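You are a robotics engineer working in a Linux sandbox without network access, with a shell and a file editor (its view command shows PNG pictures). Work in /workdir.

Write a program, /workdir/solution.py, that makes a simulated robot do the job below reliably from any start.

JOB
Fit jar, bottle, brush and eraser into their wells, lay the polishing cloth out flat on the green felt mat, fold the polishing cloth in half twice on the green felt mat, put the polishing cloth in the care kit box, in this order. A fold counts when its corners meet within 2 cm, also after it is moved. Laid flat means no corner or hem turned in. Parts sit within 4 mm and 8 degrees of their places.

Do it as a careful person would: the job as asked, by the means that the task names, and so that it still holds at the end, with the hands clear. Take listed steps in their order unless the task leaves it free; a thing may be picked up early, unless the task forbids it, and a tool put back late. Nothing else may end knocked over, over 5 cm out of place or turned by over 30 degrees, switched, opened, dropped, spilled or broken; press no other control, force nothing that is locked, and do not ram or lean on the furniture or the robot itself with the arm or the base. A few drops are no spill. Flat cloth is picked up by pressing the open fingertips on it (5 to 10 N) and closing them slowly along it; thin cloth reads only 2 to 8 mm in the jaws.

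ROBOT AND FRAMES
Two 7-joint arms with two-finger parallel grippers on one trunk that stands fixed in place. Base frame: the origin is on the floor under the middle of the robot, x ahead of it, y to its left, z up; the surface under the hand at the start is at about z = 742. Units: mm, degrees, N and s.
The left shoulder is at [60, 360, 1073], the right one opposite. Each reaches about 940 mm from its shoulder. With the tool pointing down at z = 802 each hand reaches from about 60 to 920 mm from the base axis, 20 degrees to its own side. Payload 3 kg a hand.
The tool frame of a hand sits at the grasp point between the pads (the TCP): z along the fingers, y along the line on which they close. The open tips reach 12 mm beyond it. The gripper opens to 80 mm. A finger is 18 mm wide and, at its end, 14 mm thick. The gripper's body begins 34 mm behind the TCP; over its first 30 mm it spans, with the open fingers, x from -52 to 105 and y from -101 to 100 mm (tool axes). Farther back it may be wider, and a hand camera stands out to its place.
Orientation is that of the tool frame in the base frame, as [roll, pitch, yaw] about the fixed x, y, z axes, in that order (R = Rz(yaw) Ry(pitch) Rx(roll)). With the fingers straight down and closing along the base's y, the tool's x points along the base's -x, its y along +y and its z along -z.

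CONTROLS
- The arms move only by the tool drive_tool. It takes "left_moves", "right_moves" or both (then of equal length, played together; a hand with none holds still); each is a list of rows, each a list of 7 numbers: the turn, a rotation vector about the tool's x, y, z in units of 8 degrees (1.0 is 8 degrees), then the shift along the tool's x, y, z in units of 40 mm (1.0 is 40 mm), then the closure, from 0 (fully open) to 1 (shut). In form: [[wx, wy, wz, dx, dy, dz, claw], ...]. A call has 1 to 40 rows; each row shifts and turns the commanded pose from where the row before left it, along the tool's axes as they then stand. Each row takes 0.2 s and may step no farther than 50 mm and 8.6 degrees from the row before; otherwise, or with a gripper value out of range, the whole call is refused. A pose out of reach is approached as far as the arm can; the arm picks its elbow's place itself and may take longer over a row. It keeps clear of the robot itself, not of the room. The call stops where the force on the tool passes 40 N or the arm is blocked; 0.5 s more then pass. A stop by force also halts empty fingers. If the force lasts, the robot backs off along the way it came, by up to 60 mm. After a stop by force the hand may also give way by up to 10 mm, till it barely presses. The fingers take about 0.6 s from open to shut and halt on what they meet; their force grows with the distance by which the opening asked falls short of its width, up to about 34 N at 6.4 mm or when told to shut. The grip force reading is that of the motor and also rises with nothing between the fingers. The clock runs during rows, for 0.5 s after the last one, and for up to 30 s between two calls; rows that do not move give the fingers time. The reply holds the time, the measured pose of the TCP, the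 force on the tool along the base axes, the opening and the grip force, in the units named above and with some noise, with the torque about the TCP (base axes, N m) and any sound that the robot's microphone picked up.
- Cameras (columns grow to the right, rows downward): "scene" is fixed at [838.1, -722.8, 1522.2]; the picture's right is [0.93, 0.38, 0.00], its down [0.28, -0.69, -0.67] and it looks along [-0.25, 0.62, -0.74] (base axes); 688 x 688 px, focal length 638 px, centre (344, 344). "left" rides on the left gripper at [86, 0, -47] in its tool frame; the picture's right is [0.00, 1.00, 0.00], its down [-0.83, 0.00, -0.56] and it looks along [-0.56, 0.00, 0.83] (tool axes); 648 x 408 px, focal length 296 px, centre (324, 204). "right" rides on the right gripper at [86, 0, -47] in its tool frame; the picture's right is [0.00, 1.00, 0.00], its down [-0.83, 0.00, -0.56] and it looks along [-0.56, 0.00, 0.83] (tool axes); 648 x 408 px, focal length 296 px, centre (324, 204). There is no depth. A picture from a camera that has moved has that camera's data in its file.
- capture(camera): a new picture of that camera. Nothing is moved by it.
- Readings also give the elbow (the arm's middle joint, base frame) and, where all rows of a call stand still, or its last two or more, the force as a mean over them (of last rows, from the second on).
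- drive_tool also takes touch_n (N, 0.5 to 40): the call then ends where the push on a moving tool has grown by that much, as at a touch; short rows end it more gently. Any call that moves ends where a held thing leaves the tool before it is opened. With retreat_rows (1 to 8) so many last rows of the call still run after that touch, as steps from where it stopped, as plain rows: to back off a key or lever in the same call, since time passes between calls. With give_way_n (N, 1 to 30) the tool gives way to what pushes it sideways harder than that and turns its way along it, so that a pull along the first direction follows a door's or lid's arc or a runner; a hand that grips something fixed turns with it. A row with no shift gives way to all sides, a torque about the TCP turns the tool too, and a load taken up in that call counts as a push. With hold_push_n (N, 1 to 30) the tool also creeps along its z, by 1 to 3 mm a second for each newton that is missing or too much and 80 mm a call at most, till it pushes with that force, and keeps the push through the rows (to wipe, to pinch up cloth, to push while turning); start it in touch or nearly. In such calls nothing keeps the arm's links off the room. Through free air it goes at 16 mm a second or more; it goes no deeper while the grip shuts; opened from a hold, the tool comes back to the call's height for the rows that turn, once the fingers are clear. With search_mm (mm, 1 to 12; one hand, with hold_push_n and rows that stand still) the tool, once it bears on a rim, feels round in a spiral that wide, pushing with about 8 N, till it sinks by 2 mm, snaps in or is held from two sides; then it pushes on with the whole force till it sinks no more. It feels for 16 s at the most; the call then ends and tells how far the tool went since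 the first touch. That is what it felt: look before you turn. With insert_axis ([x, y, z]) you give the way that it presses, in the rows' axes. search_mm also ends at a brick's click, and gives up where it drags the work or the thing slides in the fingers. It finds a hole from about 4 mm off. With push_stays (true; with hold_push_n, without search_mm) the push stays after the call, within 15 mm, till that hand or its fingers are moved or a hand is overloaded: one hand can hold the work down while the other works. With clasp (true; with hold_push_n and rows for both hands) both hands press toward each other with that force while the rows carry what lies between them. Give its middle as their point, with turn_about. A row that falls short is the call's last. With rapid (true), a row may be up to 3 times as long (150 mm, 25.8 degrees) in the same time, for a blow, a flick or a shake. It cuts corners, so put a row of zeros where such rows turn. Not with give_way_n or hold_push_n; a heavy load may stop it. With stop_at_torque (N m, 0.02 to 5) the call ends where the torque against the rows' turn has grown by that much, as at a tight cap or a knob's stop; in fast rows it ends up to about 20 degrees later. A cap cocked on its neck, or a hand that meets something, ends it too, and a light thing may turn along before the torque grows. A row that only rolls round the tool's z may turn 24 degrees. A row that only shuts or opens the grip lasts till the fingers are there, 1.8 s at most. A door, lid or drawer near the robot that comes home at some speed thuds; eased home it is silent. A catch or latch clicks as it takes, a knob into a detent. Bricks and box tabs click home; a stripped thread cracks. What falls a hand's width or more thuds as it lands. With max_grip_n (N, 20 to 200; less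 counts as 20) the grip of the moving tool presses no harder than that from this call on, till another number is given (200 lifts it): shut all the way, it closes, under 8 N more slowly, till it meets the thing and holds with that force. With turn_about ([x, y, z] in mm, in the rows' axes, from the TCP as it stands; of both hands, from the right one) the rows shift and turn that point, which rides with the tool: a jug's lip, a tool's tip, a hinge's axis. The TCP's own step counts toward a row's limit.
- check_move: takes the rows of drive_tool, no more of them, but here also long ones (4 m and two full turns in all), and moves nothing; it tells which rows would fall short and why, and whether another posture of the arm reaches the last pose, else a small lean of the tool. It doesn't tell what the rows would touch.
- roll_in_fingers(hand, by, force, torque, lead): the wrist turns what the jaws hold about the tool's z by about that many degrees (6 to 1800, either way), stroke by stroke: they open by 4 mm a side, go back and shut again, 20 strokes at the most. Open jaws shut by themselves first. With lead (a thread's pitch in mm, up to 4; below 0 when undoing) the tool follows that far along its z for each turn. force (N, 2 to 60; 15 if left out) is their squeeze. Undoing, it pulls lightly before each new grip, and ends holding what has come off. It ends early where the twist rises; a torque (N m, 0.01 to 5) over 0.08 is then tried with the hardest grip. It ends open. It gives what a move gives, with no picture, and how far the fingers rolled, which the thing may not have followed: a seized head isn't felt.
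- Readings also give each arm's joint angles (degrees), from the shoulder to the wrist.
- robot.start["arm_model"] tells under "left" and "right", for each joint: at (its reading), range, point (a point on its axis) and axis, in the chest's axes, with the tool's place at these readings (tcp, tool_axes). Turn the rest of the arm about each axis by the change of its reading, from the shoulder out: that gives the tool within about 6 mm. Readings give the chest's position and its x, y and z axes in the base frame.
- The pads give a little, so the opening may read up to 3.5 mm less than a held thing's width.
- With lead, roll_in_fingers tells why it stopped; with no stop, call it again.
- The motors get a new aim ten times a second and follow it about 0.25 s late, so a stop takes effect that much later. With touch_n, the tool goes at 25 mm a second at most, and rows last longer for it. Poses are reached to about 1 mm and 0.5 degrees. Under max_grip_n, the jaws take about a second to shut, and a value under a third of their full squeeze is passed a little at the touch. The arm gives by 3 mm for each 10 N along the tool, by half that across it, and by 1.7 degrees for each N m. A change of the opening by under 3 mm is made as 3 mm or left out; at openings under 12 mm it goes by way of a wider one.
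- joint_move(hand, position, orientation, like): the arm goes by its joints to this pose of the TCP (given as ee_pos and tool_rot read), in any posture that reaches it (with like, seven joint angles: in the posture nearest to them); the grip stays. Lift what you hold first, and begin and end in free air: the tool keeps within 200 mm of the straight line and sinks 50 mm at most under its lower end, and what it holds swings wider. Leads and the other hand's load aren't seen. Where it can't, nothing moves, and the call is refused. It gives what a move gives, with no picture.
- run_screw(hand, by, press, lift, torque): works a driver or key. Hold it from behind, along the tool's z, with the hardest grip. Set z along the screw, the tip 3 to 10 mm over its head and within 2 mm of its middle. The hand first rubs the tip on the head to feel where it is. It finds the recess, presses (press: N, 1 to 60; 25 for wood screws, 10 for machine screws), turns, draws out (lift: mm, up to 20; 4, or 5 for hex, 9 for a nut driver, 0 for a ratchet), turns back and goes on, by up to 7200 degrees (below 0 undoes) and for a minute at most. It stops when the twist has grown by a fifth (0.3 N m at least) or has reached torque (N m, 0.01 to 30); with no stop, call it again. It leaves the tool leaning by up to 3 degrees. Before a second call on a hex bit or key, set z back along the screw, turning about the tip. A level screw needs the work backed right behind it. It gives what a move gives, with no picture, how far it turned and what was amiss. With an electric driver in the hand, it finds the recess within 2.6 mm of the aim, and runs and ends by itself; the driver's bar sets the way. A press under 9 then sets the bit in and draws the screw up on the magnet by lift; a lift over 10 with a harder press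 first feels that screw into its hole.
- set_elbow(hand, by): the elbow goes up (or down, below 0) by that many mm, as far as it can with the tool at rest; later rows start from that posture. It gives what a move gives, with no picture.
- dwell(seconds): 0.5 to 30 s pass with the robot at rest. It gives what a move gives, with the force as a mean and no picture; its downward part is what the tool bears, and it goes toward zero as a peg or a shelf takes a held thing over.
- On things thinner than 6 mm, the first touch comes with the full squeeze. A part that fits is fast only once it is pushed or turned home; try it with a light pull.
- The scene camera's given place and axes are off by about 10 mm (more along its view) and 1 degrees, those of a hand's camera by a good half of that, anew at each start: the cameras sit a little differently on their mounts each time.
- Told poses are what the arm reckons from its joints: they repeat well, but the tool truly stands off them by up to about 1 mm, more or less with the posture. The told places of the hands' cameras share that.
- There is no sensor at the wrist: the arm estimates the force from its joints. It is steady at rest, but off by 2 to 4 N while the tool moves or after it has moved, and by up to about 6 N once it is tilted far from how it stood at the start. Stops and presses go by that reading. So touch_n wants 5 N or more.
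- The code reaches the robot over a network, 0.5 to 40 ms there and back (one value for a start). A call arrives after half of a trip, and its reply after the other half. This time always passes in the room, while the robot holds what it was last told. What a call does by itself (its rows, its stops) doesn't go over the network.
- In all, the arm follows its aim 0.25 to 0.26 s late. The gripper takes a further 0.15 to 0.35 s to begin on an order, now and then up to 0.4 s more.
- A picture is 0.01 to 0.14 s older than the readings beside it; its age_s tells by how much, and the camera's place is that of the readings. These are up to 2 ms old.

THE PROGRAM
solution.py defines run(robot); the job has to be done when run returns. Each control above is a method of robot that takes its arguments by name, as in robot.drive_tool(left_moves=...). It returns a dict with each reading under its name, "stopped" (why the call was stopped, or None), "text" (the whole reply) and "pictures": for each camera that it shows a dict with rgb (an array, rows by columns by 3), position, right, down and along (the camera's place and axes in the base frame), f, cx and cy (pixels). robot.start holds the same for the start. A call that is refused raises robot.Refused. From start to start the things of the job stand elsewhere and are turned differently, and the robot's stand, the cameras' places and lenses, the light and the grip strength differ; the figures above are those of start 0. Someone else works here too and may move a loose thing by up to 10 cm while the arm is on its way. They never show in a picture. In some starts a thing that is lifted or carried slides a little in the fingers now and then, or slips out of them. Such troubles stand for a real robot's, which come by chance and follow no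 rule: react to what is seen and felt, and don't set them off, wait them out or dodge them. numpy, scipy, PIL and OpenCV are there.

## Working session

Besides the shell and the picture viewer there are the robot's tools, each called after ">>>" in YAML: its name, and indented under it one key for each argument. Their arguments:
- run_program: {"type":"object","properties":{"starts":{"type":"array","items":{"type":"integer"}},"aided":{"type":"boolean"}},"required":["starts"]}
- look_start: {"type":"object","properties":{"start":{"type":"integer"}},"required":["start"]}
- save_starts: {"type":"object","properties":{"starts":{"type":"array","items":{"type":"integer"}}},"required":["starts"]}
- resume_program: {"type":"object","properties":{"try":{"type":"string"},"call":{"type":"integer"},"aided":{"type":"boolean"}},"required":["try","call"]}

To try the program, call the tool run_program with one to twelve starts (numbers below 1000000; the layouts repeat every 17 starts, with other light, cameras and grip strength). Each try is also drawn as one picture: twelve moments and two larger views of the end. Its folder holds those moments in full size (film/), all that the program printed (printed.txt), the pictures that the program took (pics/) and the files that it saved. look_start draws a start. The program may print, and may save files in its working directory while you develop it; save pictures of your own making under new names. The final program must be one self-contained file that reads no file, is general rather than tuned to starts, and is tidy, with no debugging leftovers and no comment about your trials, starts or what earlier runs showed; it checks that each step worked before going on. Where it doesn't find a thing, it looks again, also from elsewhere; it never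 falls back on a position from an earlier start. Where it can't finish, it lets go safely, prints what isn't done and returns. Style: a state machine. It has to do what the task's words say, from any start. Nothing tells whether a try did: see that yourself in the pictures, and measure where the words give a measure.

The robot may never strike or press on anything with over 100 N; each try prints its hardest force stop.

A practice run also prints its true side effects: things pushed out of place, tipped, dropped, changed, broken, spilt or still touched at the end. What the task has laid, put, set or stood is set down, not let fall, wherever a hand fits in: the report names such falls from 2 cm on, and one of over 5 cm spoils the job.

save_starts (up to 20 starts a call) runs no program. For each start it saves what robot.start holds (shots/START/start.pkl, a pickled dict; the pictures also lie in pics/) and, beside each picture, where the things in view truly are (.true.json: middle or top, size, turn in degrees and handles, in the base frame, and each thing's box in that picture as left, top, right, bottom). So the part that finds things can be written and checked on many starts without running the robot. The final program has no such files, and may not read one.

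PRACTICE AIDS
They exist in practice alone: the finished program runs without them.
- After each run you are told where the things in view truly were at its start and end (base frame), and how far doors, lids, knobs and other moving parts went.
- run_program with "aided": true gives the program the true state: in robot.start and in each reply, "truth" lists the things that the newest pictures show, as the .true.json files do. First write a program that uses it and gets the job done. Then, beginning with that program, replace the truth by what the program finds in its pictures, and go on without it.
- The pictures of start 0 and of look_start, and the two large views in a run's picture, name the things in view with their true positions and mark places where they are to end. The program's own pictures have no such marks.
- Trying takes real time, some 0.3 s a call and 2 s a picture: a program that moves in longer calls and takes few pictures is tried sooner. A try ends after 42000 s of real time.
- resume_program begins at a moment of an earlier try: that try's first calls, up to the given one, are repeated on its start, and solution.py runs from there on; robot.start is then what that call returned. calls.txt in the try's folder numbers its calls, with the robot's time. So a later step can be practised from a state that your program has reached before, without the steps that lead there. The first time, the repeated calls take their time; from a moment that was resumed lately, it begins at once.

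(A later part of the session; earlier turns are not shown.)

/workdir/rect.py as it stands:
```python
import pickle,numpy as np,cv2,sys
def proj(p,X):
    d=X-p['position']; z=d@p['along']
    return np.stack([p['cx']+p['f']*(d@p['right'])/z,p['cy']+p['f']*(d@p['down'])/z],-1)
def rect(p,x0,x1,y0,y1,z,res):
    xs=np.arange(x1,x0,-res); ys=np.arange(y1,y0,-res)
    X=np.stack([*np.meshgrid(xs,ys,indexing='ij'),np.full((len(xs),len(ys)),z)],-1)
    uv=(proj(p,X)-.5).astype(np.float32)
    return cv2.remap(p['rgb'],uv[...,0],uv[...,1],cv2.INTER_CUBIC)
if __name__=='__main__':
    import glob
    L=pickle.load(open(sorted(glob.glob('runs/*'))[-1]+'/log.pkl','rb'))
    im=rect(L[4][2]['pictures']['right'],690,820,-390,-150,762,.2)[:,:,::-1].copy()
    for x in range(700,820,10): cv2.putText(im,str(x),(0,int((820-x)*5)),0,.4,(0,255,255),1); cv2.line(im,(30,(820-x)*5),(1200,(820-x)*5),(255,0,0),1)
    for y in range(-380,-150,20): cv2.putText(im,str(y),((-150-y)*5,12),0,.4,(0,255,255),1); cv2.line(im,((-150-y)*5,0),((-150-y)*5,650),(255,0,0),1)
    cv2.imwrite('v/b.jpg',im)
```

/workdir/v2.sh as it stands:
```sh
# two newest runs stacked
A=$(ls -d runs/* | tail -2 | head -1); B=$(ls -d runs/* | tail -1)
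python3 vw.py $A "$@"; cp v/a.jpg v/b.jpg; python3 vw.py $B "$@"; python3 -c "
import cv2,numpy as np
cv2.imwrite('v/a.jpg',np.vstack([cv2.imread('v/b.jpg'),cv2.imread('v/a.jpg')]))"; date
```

>>> resume_program:
  try: "045_start10"
  call: 214
  aided: true

```text
start 10: the program ran to its end; ended at 319 s after 15 calls; force stops 0; side effects: none; picture: runs/048_start10/film.png
truly, at the start (base frame, mm): shoe cream jar middle [737.0, -102.0, 763.0], turned 55.0 degrees; sole wash bottle middle [649.0, -152.0, 788.0], turned -33.0 degrees; polish brush middle [583.0, -143.0, 760.0], turned -86.0 degrees; suede eraser middle [587.0, -61.0, 758.0], turned -165.0 degrees; polishing cloth middle [727.0, 243.0, 753.0], its own corners [[623.0, 332.0, 744.0], [550.0, 220.0, 743.0], [834.0, 187.0, 743.0], [899.0, 280.0, 749.0]], 39% lying open; green felt mat top [710.0, -15.0, 742.0], turned 90.0 degrees; care kit box top [616.0, -320.0, 746.0], turned -90.0 degrees; care kit box middle [655.0, -320.0, 755.0], turned -90.0 degrees
truly, at the end (base frame, mm): shoe cream jar middle [758.0, -256.0, 771.0], turned 28.0 degrees; sole wash bottle middle [757.0, -312.0, 796.0], turned -44.0 degrees; polish brush middle [775.0, -378.0, 768.0], turned -90.0 degrees; suede eraser middle [734.0, -379.0, 766.0], turned -90.0 degrees; polishing cloth middle [594.0, -304.0, 758.0], its own corners [[642.0, -222.0, 763.0], [648.0, -222.0, 770.0], [626.0, -215.0, 777.0], [617.0, -225.0, 747.0]], 25% lying open; green felt mat top [710.0, -15.0, 742.0], turned 90.0 degrees; care kit box top [616.0, -321.0, 746.0], turned -90.0 degrees; care kit box middle [655.0, -321.0, 755.0], turned -90.0 degrees; sale header middle [780.0, 560.0, 781.0], turned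 -90.0 degrees
hang #4 ([[672, 71, 786], [679, 72, 786], [675, 82, 802], [662, 60, 790]], 991.0, 0.11, {})
over #7 ([[648, -213, 796], [648, -208, 796], [642, -201, 813], [650, -221, 800]], 1001.0, 0.1, {})
down #10 ([[642, -222, 764], [649, -221, 770], [625, -214, 776], [617, -225, 747]], 782.0, 0.25, {})
[9.3, 25.7, 32.0, 30.4, 22.3, 39.6]
end #14 ([[642, -222, 763], [648, -222, 770], [626, -215, 777], [617, -225, 747]], 781.0, 0.25, {})
[9.2, 24.1, 32.9, 29.8, 22.4, 38.7]
```

>>> resume_program:
  try: "045_start10"
  call: 222
  aided: true

```text
start 10: the program ran to its end; ended at 318 s after 16 calls; force stops 0; side effects: care cloth is still touched; picture: runs/049_start10/film.png
truly, at the start (base frame, mm): shoe cream jar middle [737.0, -102.0, 763.0], turned 55.0 degrees; sole wash bottle middle [649.0, -152.0, 788.0], turned -33.0 degrees; polish brush middle [583.0, -143.0, 760.0], turned -86.0 degrees; suede eraser middle [587.0, -61.0, 758.0], turned -165.0 degrees; polishing cloth middle [727.0, 243.0, 753.0], its own corners [[623.0, 332.0, 744.0], [550.0, 220.0, 743.0], [834.0, 187.0, 743.0], [899.0, 280.0, 749.0]], 39% lying open; green felt mat top [710.0, -15.0, 742.0], turned 90.0 degrees; care kit box top [616.0, -320.0, 746.0], turned -90.0 degrees; care kit box middle [655.0, -320.0, 755.0], turned -90.0 degrees
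truly, at the end (base frame, mm): shoe cream jar middle [758.0, -256.0, 771.0], turned 28.0 degrees; sole wash bottle middle [757.0, -312.0, 796.0], turned -44.0 degrees; polish brush middle [775.0, -378.0, 768.0], turned -90.0 degrees; polishing cloth middle [656.0, 11.0, 832.0], its own corners [[668.0, 72.0, 756.0], [673.0, 68.0, 754.0], [677.0, 66.0, 767.0], [651.0, 82.0, 761.0]], 8% lying open; green felt mat top [710.0, -15.0, 742.0], turned 90.0 degrees; number one cube middle [580.0, 540.0, 754.0], turned -96.0 degrees; harbour style block middle [642.0, 545.0, 754.0], turned -87.0 degrees; dune style block middle [580.0, 630.0, 754.0], turned -90.0 degrees; number zero cube middle [642.0, 630.0, 754.0], turned -82.0 degrees; sale header middle [780.0, 560.0, 781.0], turned -90.0 degrees; meadow style block middle [704.0, 630.0, 754.0], turned -88.0 degrees; care kit box middle [655.0, -321.0, 755.0], turned -90.0 degrees; header rack middle [780.0, 560.0, 750.0], turned -90.0 degrees
0 #1 ([[690, 81, 745], [701, 73, 748], [698, 74, 749], [683, 80, 743]], 761.0, 0.27, {})
straddle #5 ([[690, 81, 745], [701, 73, 748], [698, 74, 749], [683, 80, 743]], 761.0, 0.27, {})
[13.9, 3.3, 17.2, 7.3, 11.4, 19.9]
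14 #7 ([[690, 81, 745], [699, 72, 749], [692, 73, 749], [683, 80, 743]], 760.0, 0.27, {})
[13.3, 7.1, 12.9, 7.3, 9.2, 18.9]
shut #10 ([[685, 80, 745], [692, 71, 748], [684, 73, 749], [678, 79, 743]], 765.0, 0.26, {})
4.2 [11.8, 8.3, 10.4, 7.3, 8.1, 16.9]
lifted #12 ([[670, 82, 745], [677, 73, 749], [669, 75, 749], [663, 81, 743]], 821.0, 0.21, {})
[12.1, 8.2, 10.4, 7.3, 8.1, 17.2]
hang #15 ([[672, 71, 756], [677, 66, 754], [680, 66, 767], [656, 81, 761]], 915.0, 0.08, {})
[7.3, 13.3, 28.9, 19.5, 14.5, 26.7]
```

```bash
cd /workdir; sh v2.sh 4 0.55
```

```text
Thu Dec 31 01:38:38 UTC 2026
```

View /workdir/v/a.jpg

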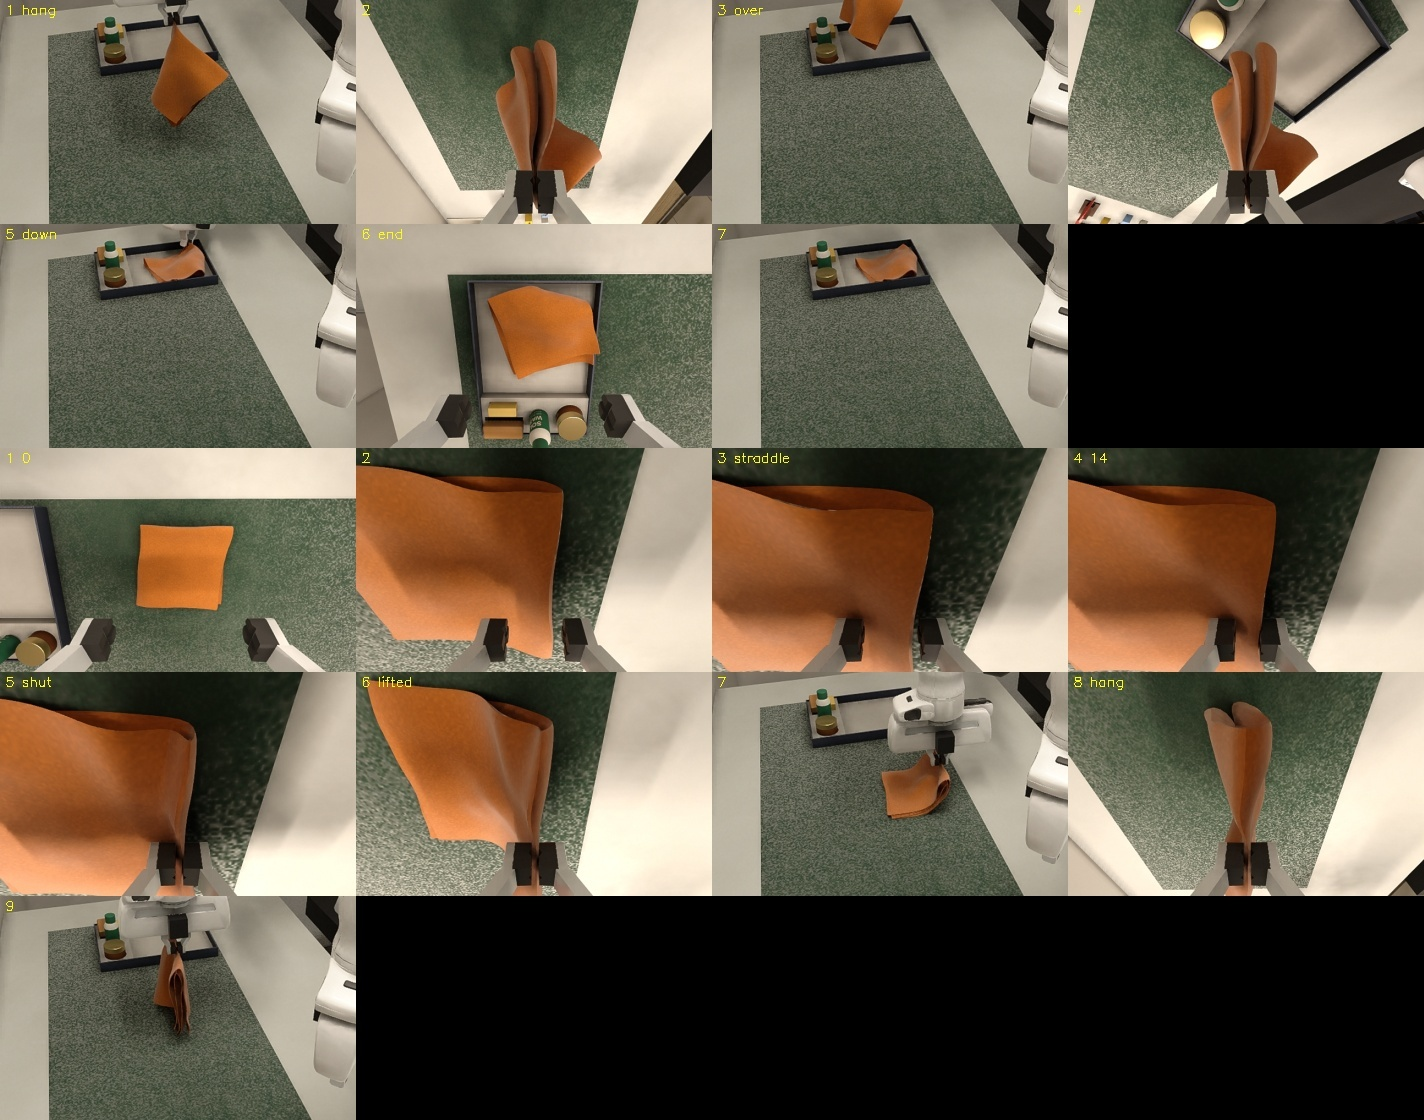

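```bash
cd /workdir; ls; cat m_head.py; cat m_motion.py; cat dev.py
```

```text
__pycache__
dev.py
geo.py
lib0.py
m_head.py
m_motion.py
mont.py
pics
rect.py
runs
shots
solution.py
start0
v
v2.sh
vw.py
zm.py
import math

import cv2
import numpy as np
from scipy import ndimage
from scipy.optimize import least_squares
from scipy.spatial.transform import Rotation

# ---------------------------------------------------------------------------
# Poses and motion
#
# A pose is [x, y, z, yaw, pitch, roll]. All zero angles: fingers down, closing
# along the base's y, camera on the robot's side. Pitch swings the fingertips
# away from the camera, roll swings them to the left.
# ---------------------------------------------------------------------------

HANDS = ("left", "right")
FINGERS_DOWN = np.diag([-1.0, 1.0, -1.0])
FULL_OPENING = 80.0
TIP_LENGTH = 12.0
UP = np.array([0.0, 0.0, 1.0])


def vec(*values):
    return np.array(values, float)


def unit(v):
    return v / (np.linalg.norm(v, axis=-1, keepdims=True) + 1e-9)


def heading(degrees):
    return vec(math.cos(math.radians(degrees)), math.sin(math.radians(degrees)))


def bearing(v):
    return math.degrees(math.atan2(v[1], v[0]))


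def wrap(degrees, period=360.0):
    return (degrees + period / 2) % period - period / 2


def turned(yaw, pitch=0.0, roll=0.0):
    return Rotation.from_euler("ZYX", [yaw, -pitch, roll], degrees=True).as_matrix()


def tool_axes(pose):
    return turned(*pose[3:]) @ FINGERS_DOWN


def pose_from(position, axes, near_yaw):
    yaw, pitch, roll = Rotation.from_matrix(axes @ FINGERS_DOWN).as_euler("ZYX", degrees=True)
    return vec(*position, near_yaw + wrap(yaw - near_yaw), -pitch, roll)


def raised(pose, by):
    return pose + vec(0, 0, by, 0, 0, 0)


def at_height(pose, z):
    return raised(pose, z - pose[2])


class Arms:
    """Drives both arms through base-frame poses and keeps their last readings."""

    def __init__(self, robot):
        self.robot = robot
        self.reading = robot.start
        self.aim = {hand: np.zeros(6) for hand in HANDS}
        self.aim = {hand: self.pose(hand) for hand in HANDS}
        self.gap = {hand: self.opening(hand) for hand in HANDS}

    def pose(self, hand):
        axes = Rotation.from_euler("xyz", self.reading[hand + "_tool_rot"], degrees=True).as_matrix()
        return pose_from(self.reading[hand + "_ee_pos"], axes, self.aim[hand][3])

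    def opening(self, hand):
        return self.reading[hand + "_opening"]

    def force(self, hand):
        return np.array(self.reading[hand + "_force"], float)

    def rows(self, start, poses, gaps):
        rows = []
        for pose, gap in zip(poses, gaps):
            axes = tool_axes(start)
            turn = Rotation.from_matrix(axes.T @ tool_axes(pose)).as_rotvec(degrees=True) / 8
            shift = axes.T @ (pose[:3] - start[:3]) / 40
            rows.append([*turn.tolist(), *shift.tolist(), float(np.clip(1 - gap / FULL_OPENING, 0, 1))])
            start = pose
        return rows

    def play(self, paths, gaps=None, **options):
        """Runs one pose a row for each hand in paths. Returns why it stopped, or None."""
        count = len(next(iter(paths.values())))
        gaps = {hand: np.broadcast_to((gaps or {}).get(hand, self.gap[hand]), count) for hand in paths}
        for first in range(0, count, 40):
            part = slice(first, first + 40)
            moves = {hand + "_moves": self.rows(self.aim[hand], paths[hand][part], gaps[hand][part])
                     for hand in paths}
            self.reading = self.robot.drive_tool(**moves, **options)
            stopped = self.reading["stopped"]
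            for hand in paths:
                self.aim[hand] = np.array(paths[hand][part][-1], float)
                self.gap[hand] = float(gaps[hand][part][-1])
                if stopped or "hold_push_n" in options:
                    self.aim[hand] = self.pose(hand)
                    self.aim[hand][2] -= 0.3 * max(0.0, self.force(hand)[2])
            if stopped:
                return stopped
        return None

    def move(self, routes, step=45.0, turn=8.0, rest=1, gaps=None, **options):
        """Moves hands along straight legs, in step with each other; routes holds each hand's waypoints."""
        routes = {hand: np.vstack([self.aim[hand], route]) for hand, route in routes.items()}
        paths = {hand: [] for hand in routes}
        for leg in range(len(next(iter(routes.values()))) - 1):
            changes = [route[leg + 1] - route[leg] for route in routes.values()]
            count = max(max(np.linalg.norm(c[:3]) / step, np.linalg.norm(c[3:]) / turn) for c in changes)
            count = math.ceil(count - 1e-6)
            for hand, route in routes.items():
                paths[hand] += list(np.linspace(route[leg], route[leg + 1], count + 1)[1:])
        for hand, path in paths.items():
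            path += [routes[hand][-1]] * (rest if path else max(rest, 1))
        return self.play(paths, gaps, **options)

    def go(self, hand, *waypoints, gap=None, **options):
        return self.move({hand: waypoints}, gaps=None if gap is None else {hand: gap}, **options)

    def set_gap(self, gaps, rows=1, **options):
        """Opens or shuts fingers evenly over so many rows, with the tools at rest."""
        ramps = {hand: np.linspace(min(self.opening(hand), FULL_OPENING), gap, rows + 1)[1:]
                 for hand, gap in gaps.items()}
        return self.play({hand: [self.aim[hand]] * rows for hand in gaps}, ramps, **options)

    def home_in(self, hand, pose, point=(0, 0, 0), tolerance=0.25, tries=5):
        """Corrects the aim until a point (tool frame) of the measured pose is over its place at pose."""
        wanted = pose[:3] + tool_axes(pose) @ point
        for _ in range(tries):
            now = self.pose(hand)
            miss = vec(*(wanted - now[:3] - tool_axes(now) @ point), *(pose[3:] - now[3:]))
            if np.linalg.norm(miss[:2]) < tolerance and abs(miss[3]) < 0.4:
                break
            self.go(hand, self.aim[hand] + miss * vec(1, 1, 0.5, 0.8, 0.3, 0.3), rest=1)
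        return np.linalg.norm(miss[:2])


SHOULDERS = {"left": vec(60, 360, 1073), "right": vec(60, -360, 1073)}
WRIST_REACH = 706.0
YAW_RANGE = {"left": (-195.0, 105.0), "right": (-105.0, 195.0)}


def reach_margin(hand, pose):
    """How far (mm) the wrist is from full stretch; negative too where the last joint runs out."""
    along = tool_axes(pose)[:, 2]
    outward = pose[:3] - 207 * along - SHOULDERS[hand]
    wrist = outward - 88 * unit(outward - along * (outward @ along))
    low, high = YAW_RANGE[hand]
    twist = pose[3] - bearing(outward)
    return min(WRIST_REACH - np.linalg.norm(wrist), 2 * (twist - low), 2 * (high - twist))


import pickle,time
exec(open('/workdir/m_head.py').read()); exec(open('/workdir/m_motion.py').read())
class Spy:
    def __init__(s,robot,quiet=False):
        s.r=robot; s.start=robot.start; s.Refused=robot.Refused; s.log=[]; s.n=0; s.truth=robot.start.get('truth'); s.last=robot.start; s.quiet=quiet; s.tag=''
        s.f=open('trace.txt','w')
        for c in robot.start.get('pictures',{}): s.log.append(('start',c,dict(robot.start)))
    def __getattr__(s,name):
        def f(**k):
            t=time.time(); r=getattr(s.r,name)(**k); s.n+=1
            if 'truth' in r: s.truth=r['truth']
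            if 'clock' in r:
                s.last=r
                hs=[h for h in HANDS if h+'_moves' in k or k.get('hand')==h]
                line='#%d t=%.1f real %.0f n=%d %s %s'%(s.n,r['clock'],time.time()-t,len(k.get('left_moves') or k.get('right_moves') or []),{a:b for a,b in k.items() if 'moves' not in a} or '',r['stopped'] or '')
                for h in hs: line+=' | %s %s %s F%s T%s o%.1f g%.0f'%(h[0],r[h+'_ee_pos'],r[h+'_tool_rot'],r[h+'_force'],r[h+'_torque'],r[h+'_opening'],r[h+'_grip_force'])
                extra=[l for l in r['text'].split('\n') if not l.startswith(('left','right','clock','chest','stopped')) or ' hand' in l[:12]]
                print(line,*extra,file=s.f,flush=True)
            if name=='capture':
                s.log.append((s.tag,k['camera'],{**s.last,**r})); print('#%d pic %d %s %s'%(s.n,len(s.log)-1,k['camera'],s.tag),file=s.f,flush=True)
            return r
        return f
    def snap(s,cam,tag=''):
        s.tag=tag; return s.capture(camera=cam)
    def thing(s,name):
        return next((t for t in s.truth if name in t['name'] and 'centre' in t),None)
    def cloth(s,tag='',cam='scene'):
        s.snap(cam,tag); t=s.thing('cloth')
        print(tag,'#%d'%s.n,t and (np.array(t['own_corners']).astype(int).tolist(),t['top_z'],t['lies_open'],{k:v for k,v in t.items() if k not in('name','centre','corners','top_z','own_corners','lies_open','box')}))
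        return t and np.array(t['own_corners'])
    def save(s): pickle.dump(s.log,open('log.pkl','wb'))
def pinch(a,poses,gap=28,force=7,grip=200,low=760,high=820,still=3,rows=3):
    if high: a.move({h:[at_height(p,high),at_height(p,790)] for h,p in poses.items()},gaps={h:gap for h in poses},step=45,rest=0)
    a.move({h:[at_height(p,low+abs(p[4])*.1)] for h,p in poses.items()},step=15,rest=0)
    g=[gap]*still+list(np.linspace(gap,0,rows+1)[1:])
    a.play({h:[a.aim[h]]*len(g) for h in poses},{h:g for h in poses},hold_push_n=force,max_grip_n=grip)
    print('pinch',{h:(a.opening(h),a.pose(h)[2].round(1).item()) for h in poses})
def over(a,r,tag,xy=(700,50)):
    a.move({'left':[vec(xy[0]-20,xy[1],1050,0,-22,0)]},gaps={'left':80}); return r.cloth(tag,'left')
def press(a,poses,gap=80,force=5,high=820):
    a.move({h:[at_height(p,high),at_height(p,780)] for h,p in poses.items()},gaps={h:gap for h in poses},rest=0)
    a.move({h:[at_height(p,759+abs(p[4])*.08)] for h,p in poses.items()},step=12,rest=0)
    a.play({h:[a.aim[h]]*3 for h in poses},hold_push_n=force)
def slide(a,poses,force=5,step=25):
    a.move({h:[at_height(p,a.aim[h][2])] for h,p in poses.items()},step=step,turn=5,rest=0,hold_push_n=force)
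def lift(a,*hs,by=60): a.move({h:[raised(a.aim[h],by)] for h in hs},step=30,rest=0)
def sides(C): return [round(float(np.linalg.norm(C[i]-C[(i+1)%4])),1) for i in range(4)]
def spread(C): return [round(float(np.linalg.norm(C[i]-C[j])),1) for i,j in((0,1),(1,2),(2,3),(3,0),(0,2),(1,3))]
def gather(a,h,P,shift,gap=44,force=10,rows=10,low=760,grip=200):
    """P: pose at touch; shift: xy travel of the TCP while closing"""
    a.go(h,at_height(P,800),gap=gap,rest=0)
    a.go(h,at_height(P,low),step=15,rest=0)
    a.play({h:[a.aim[h]]*4},hold_push_n=force)
    P=at_height(P,a.aim[h][2])
    a.play({h:list(np.linspace(P,P+vec(*shift,0,0,0,0),rows+1)[1:])},{h:np.linspace(gap,0,rows+1)[1:]},hold_push_n=force,max_grip_n=grip)
    a.set_gap({h:0}); print('gather',a.opening(h),a.pose(h).round(1))
def sync(a,*hs):
    for h in hs: a.aim[h]=a.pose(h)
def gather2(a,poses,gap=80,force=12,rows=12,low=761,grip=200):
    a.move({h:[at_height(p,low+abs(p[4])*.08)] for h,p in poses.items()},step=15,rest=0,gaps={h:gap for h in poses})
    a.play({h:[a.aim[h]]*4 for h in poses},hold_push_n=force)
    for _ in range(4):
        g=max(a.opening(h) for h in poses); n=max(1,round(rows*g/gap))
        if not a.play({h:[a.aim[h]]*(n+1) for h in poses},{h:[*np.linspace(min(a.opening(h),80),0,n+1)[1:],0] for h in poses},hold_push_n=force,max_grip_n=grip): break
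    print('gather',{h:(a.opening(h),a.pose(h).round(1).tolist()) for h in poses})
def gather2(a,poses,gap=80,force=12,rows=8,low=761,end=16):
    a.move({h:[at_height(p,low+abs(p[4])*.08)] for h,p in poses.items()},step=15,rest=0,gaps={h:gap for h in poses})
    a.play({h:[a.aim[h]]*4 for h in poses},hold_push_n=force)
    for _ in range(4):
        g=max(a.opening(h) for h in poses); n=round(rows*(g-end)/(gap-end))
        if n<1 or not a.play({h:[a.aim[h]]*n for h in poses},{h:np.linspace(min(a.opening(h),80),end,n+1)[1:] for h in poses},hold_push_n=force): break
    for _ in range(3):
        a.play({h:[a.aim[h]]*2 for h in poses},{h:0 for h in poses},hold_push_n=force)
        if min(a.reading[h+'_grip_force'] for h in poses)>28: break
    print('gather',{h:(a.opening(h),a.reading[h+'_grip_force'],a.pose(h).round(1).tolist()) for h in poses})
def gather3(a,r,poses,gap=80,force=16,stages=((60,3),(40,3),(16,3)),low=761):
    a.move({h:[at_height(p,low+abs(p[4])*.08)] for h,p in poses.items()},step=15,rest=1,gaps={h:gap for h in poses})
    a.play({h:[a.aim[h]]*5 for h in poses},hold_push_n=force)
    for g,n in stages:
        a.set_gap({h:g for h in poses},rows=n)
        if r: r.cloth(str(g))
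    a.set_gap({h:0 for h in poses})
    print('gather',{h:(a.opening(h),a.reading[h+'_grip_force'],a.pose(h).round(1).tolist()) for h in poses})
def scoop(a,r,edges,inward,gap=56,outside=8,force=8,tilt=(2.2,5),rows=6,end=14,low=761,bias={'left':-.3,'right':.2}):
    """edges: pose at the edge for each hand; inward: xy unit vector into the cloth"""
    def pose(h,g,z):
        e=edges[h]; side=np.sign(heading(e[3]+90)@inward); t=np.interp(g,[end,gap],tilt[::-1])
        return vec(*(e[:2]+inward*(gap-outside-g/2)),z,e[3],e[4],side*t+bias[h]*abs(heading(e[3])[1]))
    a.move({h:[pose(h,gap,790)] for h in edges},gaps={h:gap for h in edges},step=25)
    a.move({h:[pose(h,gap,low+abs(edges[h][4])*.08)] for h in edges},step=15)
    a.play({h:[a.aim[h]]*4 for h in edges},hold_push_n=force)
    if r: [r.snap(h,'pressed') for h in edges]
    for _ in range(4):
        g=max(a.opening(h) for h in edges); n=round(rows*(g-end)/(gap-end))
        G=np.linspace(g,end,n+1)[1:]
        if n<1 or not a.play({h:[pose(h,x,a.aim[h][2]) for x in G] for h in edges},{h:G for h in edges},hold_push_n=force): break
    if r: [r.cloth('nearly',h) for h in edges]
    a.play({h:[a.aim[h]]*2 for h in edges},{h:0 for h in edges},hold_push_n=force)
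    print('scoop',{h:(a.opening(h),a.reading[h+'_grip_force'],a.pose(h).round(1).tolist()) for h in edges})
def scoop(a,r,edges,inward,inside=44,outside=10,force=7,tilt=3,rows=5,end=16,low=761,bias={'left':-.3,'right':.2}):
    gap=inside+outside
    def pose(h,z):
        e=edges[h]; side=np.sign(heading(e[3]+90)@inward)
        return vec(*(e[:2]+inward*(inside-gap/2)),z,e[3],e[4],side*tilt+bias[h]*abs(heading(e[3])[1]))
    a.move({h:[pose(h,790)] for h in edges},gaps={h:gap for h in edges},step=25)
    a.move({h:[pose(h,low+abs(edges[h][4])*.08)] for h in edges},step=15)
    a.play({h:[a.aim[h]]*4 for h in edges},hold_push_n=force)
    if r: [r.snap(h,'pressed') for h in edges]
    if rows: a.set_gap({h:end for h in edges},rows=rows)
    if r: [r.cloth('nearly',h) for h in edges]
    a.set_gap({h:0 for h in edges})
    print('scoop',{h:(a.opening(h),a.reading[h+'_grip_force'],a.pose(h).round(1).tolist()) for h in edges})
def scoop(a,r,edges,inward,inside=30,outside=10,force=4,tilt=3,low=761,ease=0):
    gap=inside+outside
    def pose(h,z):
        e=edges[h]; side=np.sign(heading(e[3]+90)@inward)
        return vec(*(e[:2]+inward*(inside-gap/2)),z,e[3],e[4],side*tilt)
    a.move({h:[pose(h,790)] for h in edges},gaps={h:gap for h in edges},step=25)
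    a.move({h:[pose(h,low+abs(edges[h][4])*.08)] for h in edges},step=15)
    a.play({h:[a.aim[h]]*5 for h in edges},hold_push_n=force)
    a.move({h:[raised(a.aim[h],.3*force+ease)] for h in edges})
    if r: [r.snap(h,'pressed') for h in edges]
    a.set_gap({h:0 for h in edges})
    if max(a.opening(h) for h in edges)>9: a.set_gap({h:0 for h in edges})
    print('scoop',{h:(a.opening(h),a.reading[h+'_grip_force'],a.pose(h).round(1).tolist()) for h in edges})
def bear(a,poses,force,ref=758.5):
    """position-controlled press; returns the commanded poses"""
    a.move({h:[at_height(p,ref+3)] for h,p in poses.items()},step=15,rest=1)
    a.move({h:[at_height(p,ref-.25*force)] for h,p in poses.items()},step=3,rest=1)
    Q={h:at_height(p,a.pose(h)[2]-.3*force) for h,p in poses.items()}
    a.move({h:[Q[h]] for h in Q},rest=1)
    return Q
def gather4(a,r,Q,stages=((60,4),(40,4),(16,5)),shut=True):
    for g,n in stages:
        for _ in range(4):
            g0=max(a.opening(h) for h in Q)
            if g0<g+3: break
            m=max(1,round((g0-g)/5))
            if not a.play({h:[Q[h]]*m for h in Q},{h:np.linspace(min(a.opening(h),80),g,m+1)[1:] for h in Q}): break
            for h in Q: a.gap[h]=a.opening(h)
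            a.move({h:[Q[h]] for h in Q},rest=1)
        if r: r.cloth(str(g),'left')
    if shut: a.play({h:[Q[h]] for h in Q},{h:0 for h in Q})
    print('gather',{h:(a.opening(h),a.reading[h+'_grip_force'],a.pose(h).round(1).tolist()) for h in Q})
def bear(a,poses,force,ref=758.5,gap=None):
    a.move({h:[at_height(p,ref+3)] for h,p in poses.items()},step=15,rest=1,gaps=gap and {h:gap for h in poses})
    Q={h:at_height(p,ref-.55*force) for h,p in poses.items()}
    a.move({h:[Q[h]] for h in Q},step=3,rest=1)
    return Q
def gather5(a,r,Q,gaps=(72,64,56,48,40,32,24,16,0),looks=(56,40,24,16)):
    for g in gaps:
        if a.play({h:[Q[h]] for h in Q},{h:g for h in Q}):
            a.move({h:[Q[h]] for h in Q},rest=1)
        if r and g in looks: r.cloth(str(g),'left')
    print('gather',{h:(a.opening(h),a.reading[h+'_grip_force'],a.pose(h).round(1).tolist()) for h in Q})
def close_in(a,Q,g,rate=5,shift=None):
    """closes to g under pressure; Q: commanded poses; shift: xy travel over the stroke"""
    g1=max(a.opening(h) for h in Q); shift=shift or {}
    at=lambda h,x: Q[h]+vec(*(shift.get(h,vec(0,0))*(g1-x)/(g1-g)),0,0,0,0)
    for _ in range(6):
        g0=max(a.opening(h) for h in Q)
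        if g0<g+3: break
        m=max(1,round((g0-g)/rate)); G=np.linspace(g0,g,m+1)[1:]
        if not a.play({h:[at(h,x) for x in G] for h in Q},{h:G for h in Q}): break
        for h in Q: a.gap[h]=a.opening(h)
        a.move({h:[at(h,a.gap[h])] for h in Q},rest=1)
    for h in Q: Q[h]=a.aim[h].copy()
def shut_pressed(a,Q,grip=20,gap=0):
    for _ in range(3):
        if not a.play({h:[Q[h]] for h in Q},{h:gap for h in Q},max_grip_n=grip): break
        for h in Q: a.gap[h]=a.opening(h)
        a.move({h:[Q[h]] for h in Q},rest=1)
    for h in Q: a.gap[h]=gap
    print('shut',[(a.opening(h),a.reading[h+'_grip_force']) for h in Q])
```

```bash
cd /workdir; cat solution.py; echo ------; cat runs/045_start10/solution.py; echo -----; cat runs/044_start10/solution.py; cat vw.py v2.sh zm.py
```

```text
exec(open('/workdir/dev.py').read())
import os
def run(robot):
    r=Spy(robot); a=Arms(r)
    n=int(os.path.basename(os.getcwd())[:3])
    try:
      if n==48:
        a.gap['right']=0
        a.set_gap({'left':30}); a.go('left',a.aim['left']+vec(-20,20,50,0,0,0),vec(500,400,950,-45,0,0))
        a.go('right',vec(590,-40,850,88,10,-15),vec(640,10,930,88,0,0),vec(660,20,990,88,0,0),step=25,rest=2); r.cloth('hang'); r.snap('right')
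        a.go('right',vec(680,-250,1000,130,0,0),step=30,rest=3); r.cloth('over'); r.snap('right')
        pts=[(0,965),(25,940),(70,900),(120,850),(170,800),(195,782)]; e=heading(225)
        a.go('right',*[vec(*(vec(690,-250)+e*s),z,130,0,-20*s/195) for s,z in pts],step=15); print(spread(r.cloth('down')))
        a.set_gap({'right':24}); a.go('right',a.aim['right']+vec(-10,-10,50,0,0,0),step=15)
      else:
        C=r.cloth('0','right')[:,:2]; u=heading(177.7); K=vec(545,12)
        def at(s,z,t=0): return vec(*(K+u*s),z,87.7,0,t)
        a.go('right',at(-12,850),at(-12,790),gap=34); r.snap('right')
        a.go('right',at(-12,762),step=8); print(spread(r.cloth('straddle','right')))
        G=np.linspace(34,14,5)[1:]
        a.play({'right':[at(3-g/2,762) for g in G]},{'right':G}); print(spread(r.cloth('14','right')))
        a.play({'right':[at(-1,762)]},{'right':0},max_grip_n=20); a.set_gap({'right':0}); print(a.opening('right'),spread(r.cloth('shut','right')))
        a.go('right',at(-5,790),at(-10,820),step=10); print(spread(r.cloth('lifted','right'))); r.snap('scene')
        a.go('right',at(-70,900),at(-110,915),step=20,rest=2); print(spread(r.cloth('hang','right'))); r.snap('scene')
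        return
      a.go('right',vec(600,-320,950,0,-20,0),gap=80); print(spread(r.cloth('end','right'))); r.snap('scene')
    finally: r.save()
------
exec(open('/workdir/dev.py').read())
import os
def run(robot):
    r=Spy(robot); a=Arms(r)
    try:
        u=heading(177.7)
        P={h:a.pose(h)+vec(*(75*u),0,0,0,0) for h in HANDS}
        for h in HANDS: a.gap[h]=0
        sg={'left':1,'right':-1}
        def both(*pts,**k): a.move({h:[vec(*(P[h][:2]+u*s),z,P[h][3],20,t*sg[h]) for s,z,t in pts] for h in HANDS},**k)
        both((-65,892,0),(-15,867,8),(15,844,15),(60,808,25),(95,790,30),(120,784,30),step=15,rest=0); r.cloth('down','left'); r.snap('right')
        a.set_gap({h:24 for h in HANDS},rows=1); r.cloth('open','left'); both((150,815,30),step=15); r.cloth('out','left')
        a.move({'left':[vec(500,400,950,-45,0,0)],'right':[vec(580,-80,900,80,10,0)]},gaps={'left':80,'right':80})
        a.go('right',vec(600,0,950,0,-20,0),gap=80); print(spread(r.cloth('fold2','right'))); r.snap('scene')
    finally: r.save()
-----
exec(open('/workdir/dev.py').read())
import os
def run(robot):
    r=Spy(robot); a=Arms(r); force=20
    try:
        C=r.cloth('0')[:,:2]
        L=(C[0]+C[3])/2; R=(C[1]+C[2])/2; u=unit(L-R); d=vec(-u[1],u[0]); yaw=bearing(u)-90
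        M=(L+R)/2+u*0.5
        P={'left':vec(*(M+d*12),0,yaw-180,20,-.6*force/16),'right':vec(*(M+d*138),0,yaw,20,.4*force/16)}
        a.move({h:[at_height(P[h],785)] for h in P},gaps={h:54 for h in P}); r.snap('right')
        Q=bear(a,P,force,gap=54); r.snap('right'); close_in(a,Q,34); r.cloth('s1','right')
        close_in(a,Q,18); r.cloth('18','right')
        shut_pressed(a,Q)
        r.cloth('pinched','left'); r.snap('right')
        def both(*pts,**k): a.move({h:[vec(*(P[h][:2]+u*s),z,*P[h][3:5],0) for s,z in pts] for h in HANDS},**k)
        both((0,800),step=20)
        both((0,860),(-30,900),(-75,908),step=25,rest=2); r.cloth('hang','left'); r.snap('right'); print(a.opening('left'),a.opening('right'))
        both((-65,892),(-15,867),(15,844),(60,805),(95,780),(120,766),step=15,rest=0); r.cloth('down','left')
        a.set_gap({h:30 for h in HANDS},rows=1); both((135,810),step=20)
        a.move({'left':[vec(500,400,950,-45,0,0)],'right':[vec(580,-80,900,80,10,0)]},gaps={'left':80,'right':80})
        a.go('right',vec(600,0,950,0,-20,0),gap=80); print(spread(r.cloth('fold2','right'))); r.snap('scene')
    finally: r.save()
import pickle,numpy as np,cv2,sys,glob
from rect import rect
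def grid(ims,cols,out,scale=1,labels=None):
    h=max(i.shape[0] for i in ims); w=max(i.shape[1] for i in ims); T=[]
    for k,i in enumerate(ims):
        c=np.zeros((h,w,3),np.uint8); c[:i.shape[0],:i.shape[1]]=i
        if scale!=1: c=cv2.resize(c,None,fx=scale,fy=scale,interpolation=cv2.INTER_AREA if scale<1 else cv2.INTER_CUBIC)
        if labels: cv2.putText(c,str(labels[k]),(5,14),0,.45,(0,255,255),1)
        T.append(c)
    while len(T)%cols: T.append(T[0]*0)
    cv2.imwrite(out,np.vstack([np.hstack(T[i:i+cols]) for i in range(0,len(T),cols)]))
def crop(p):
    from rect import proj
    if p['rgb'].shape[0]<600: return p['rgb']
    u=proj(p,np.array([[670,20,800.]]))[0]; x=int(np.clip(u[0]-270,0,688-540)); y=int(np.clip(u[1]-170,0,688-340))
    return cv2.resize(p['rgb'][y:y+340,x:x+540],(648,408),interpolation=cv2.INTER_CUBIC)
if __name__=='__main__':
    d=sys.argv[1]
    if d=='-': d=sorted(glob.glob('runs/*'))[-1]
    L=pickle.load(open(d+'/log.pkl','rb'))
    cols=int(sys.argv[2]); sc=float(sys.argv[3]); sel=sys.argv[4:]
    L=[(i,l) for i,l in enumerate(L) if (not sel and l[0]!='start') or l[1] in sel or str(i) in sel]
    grid([crop(l[2]['pictures'][l[1]])[:,:,::-1] for i,l in L],cols,'v/a.jpg',sc,[f'{i} {l[0]}' for i,l in L])
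# two newest runs stacked
A=$(ls -d runs/* | tail -2 | head -1); B=$(ls -d runs/* | tail -1)
python3 vw.py $A "$@"; cp v/a.jpg v/b.jpg; python3 vw.py $B "$@"; python3 -c "
import cv2,numpy as np
cv2.imwrite('v/a.jpg',np.vstack([cv2.imread('v/b.jpg'),cv2.imread('v/a.jpg')]))"; date
import pickle,numpy as np,cv2,sys,glob
from vw import grid
d=sys.argv[1]
if d=='-': d=sorted(glob.glob('runs/*'))[-1]
L=pickle.load(open(d+'/log.pkl','rb'))
x0,y0,x1,y1=map(int,sys.argv[2].split(',')); sc=float(sys.argv[3]); ims=[]
for i in map(int,sys.argv[5:]):
    im=L[i][2]['pictures'][L[i][1]]['rgb'][y0:y1,x0:x1,::-1]
    ims.append((255*(im/255.)**.55).astype(np.uint8))
grid(ims,int(sys.argv[4]),'v/a.jpg',sc,sys.argv[5:])
```

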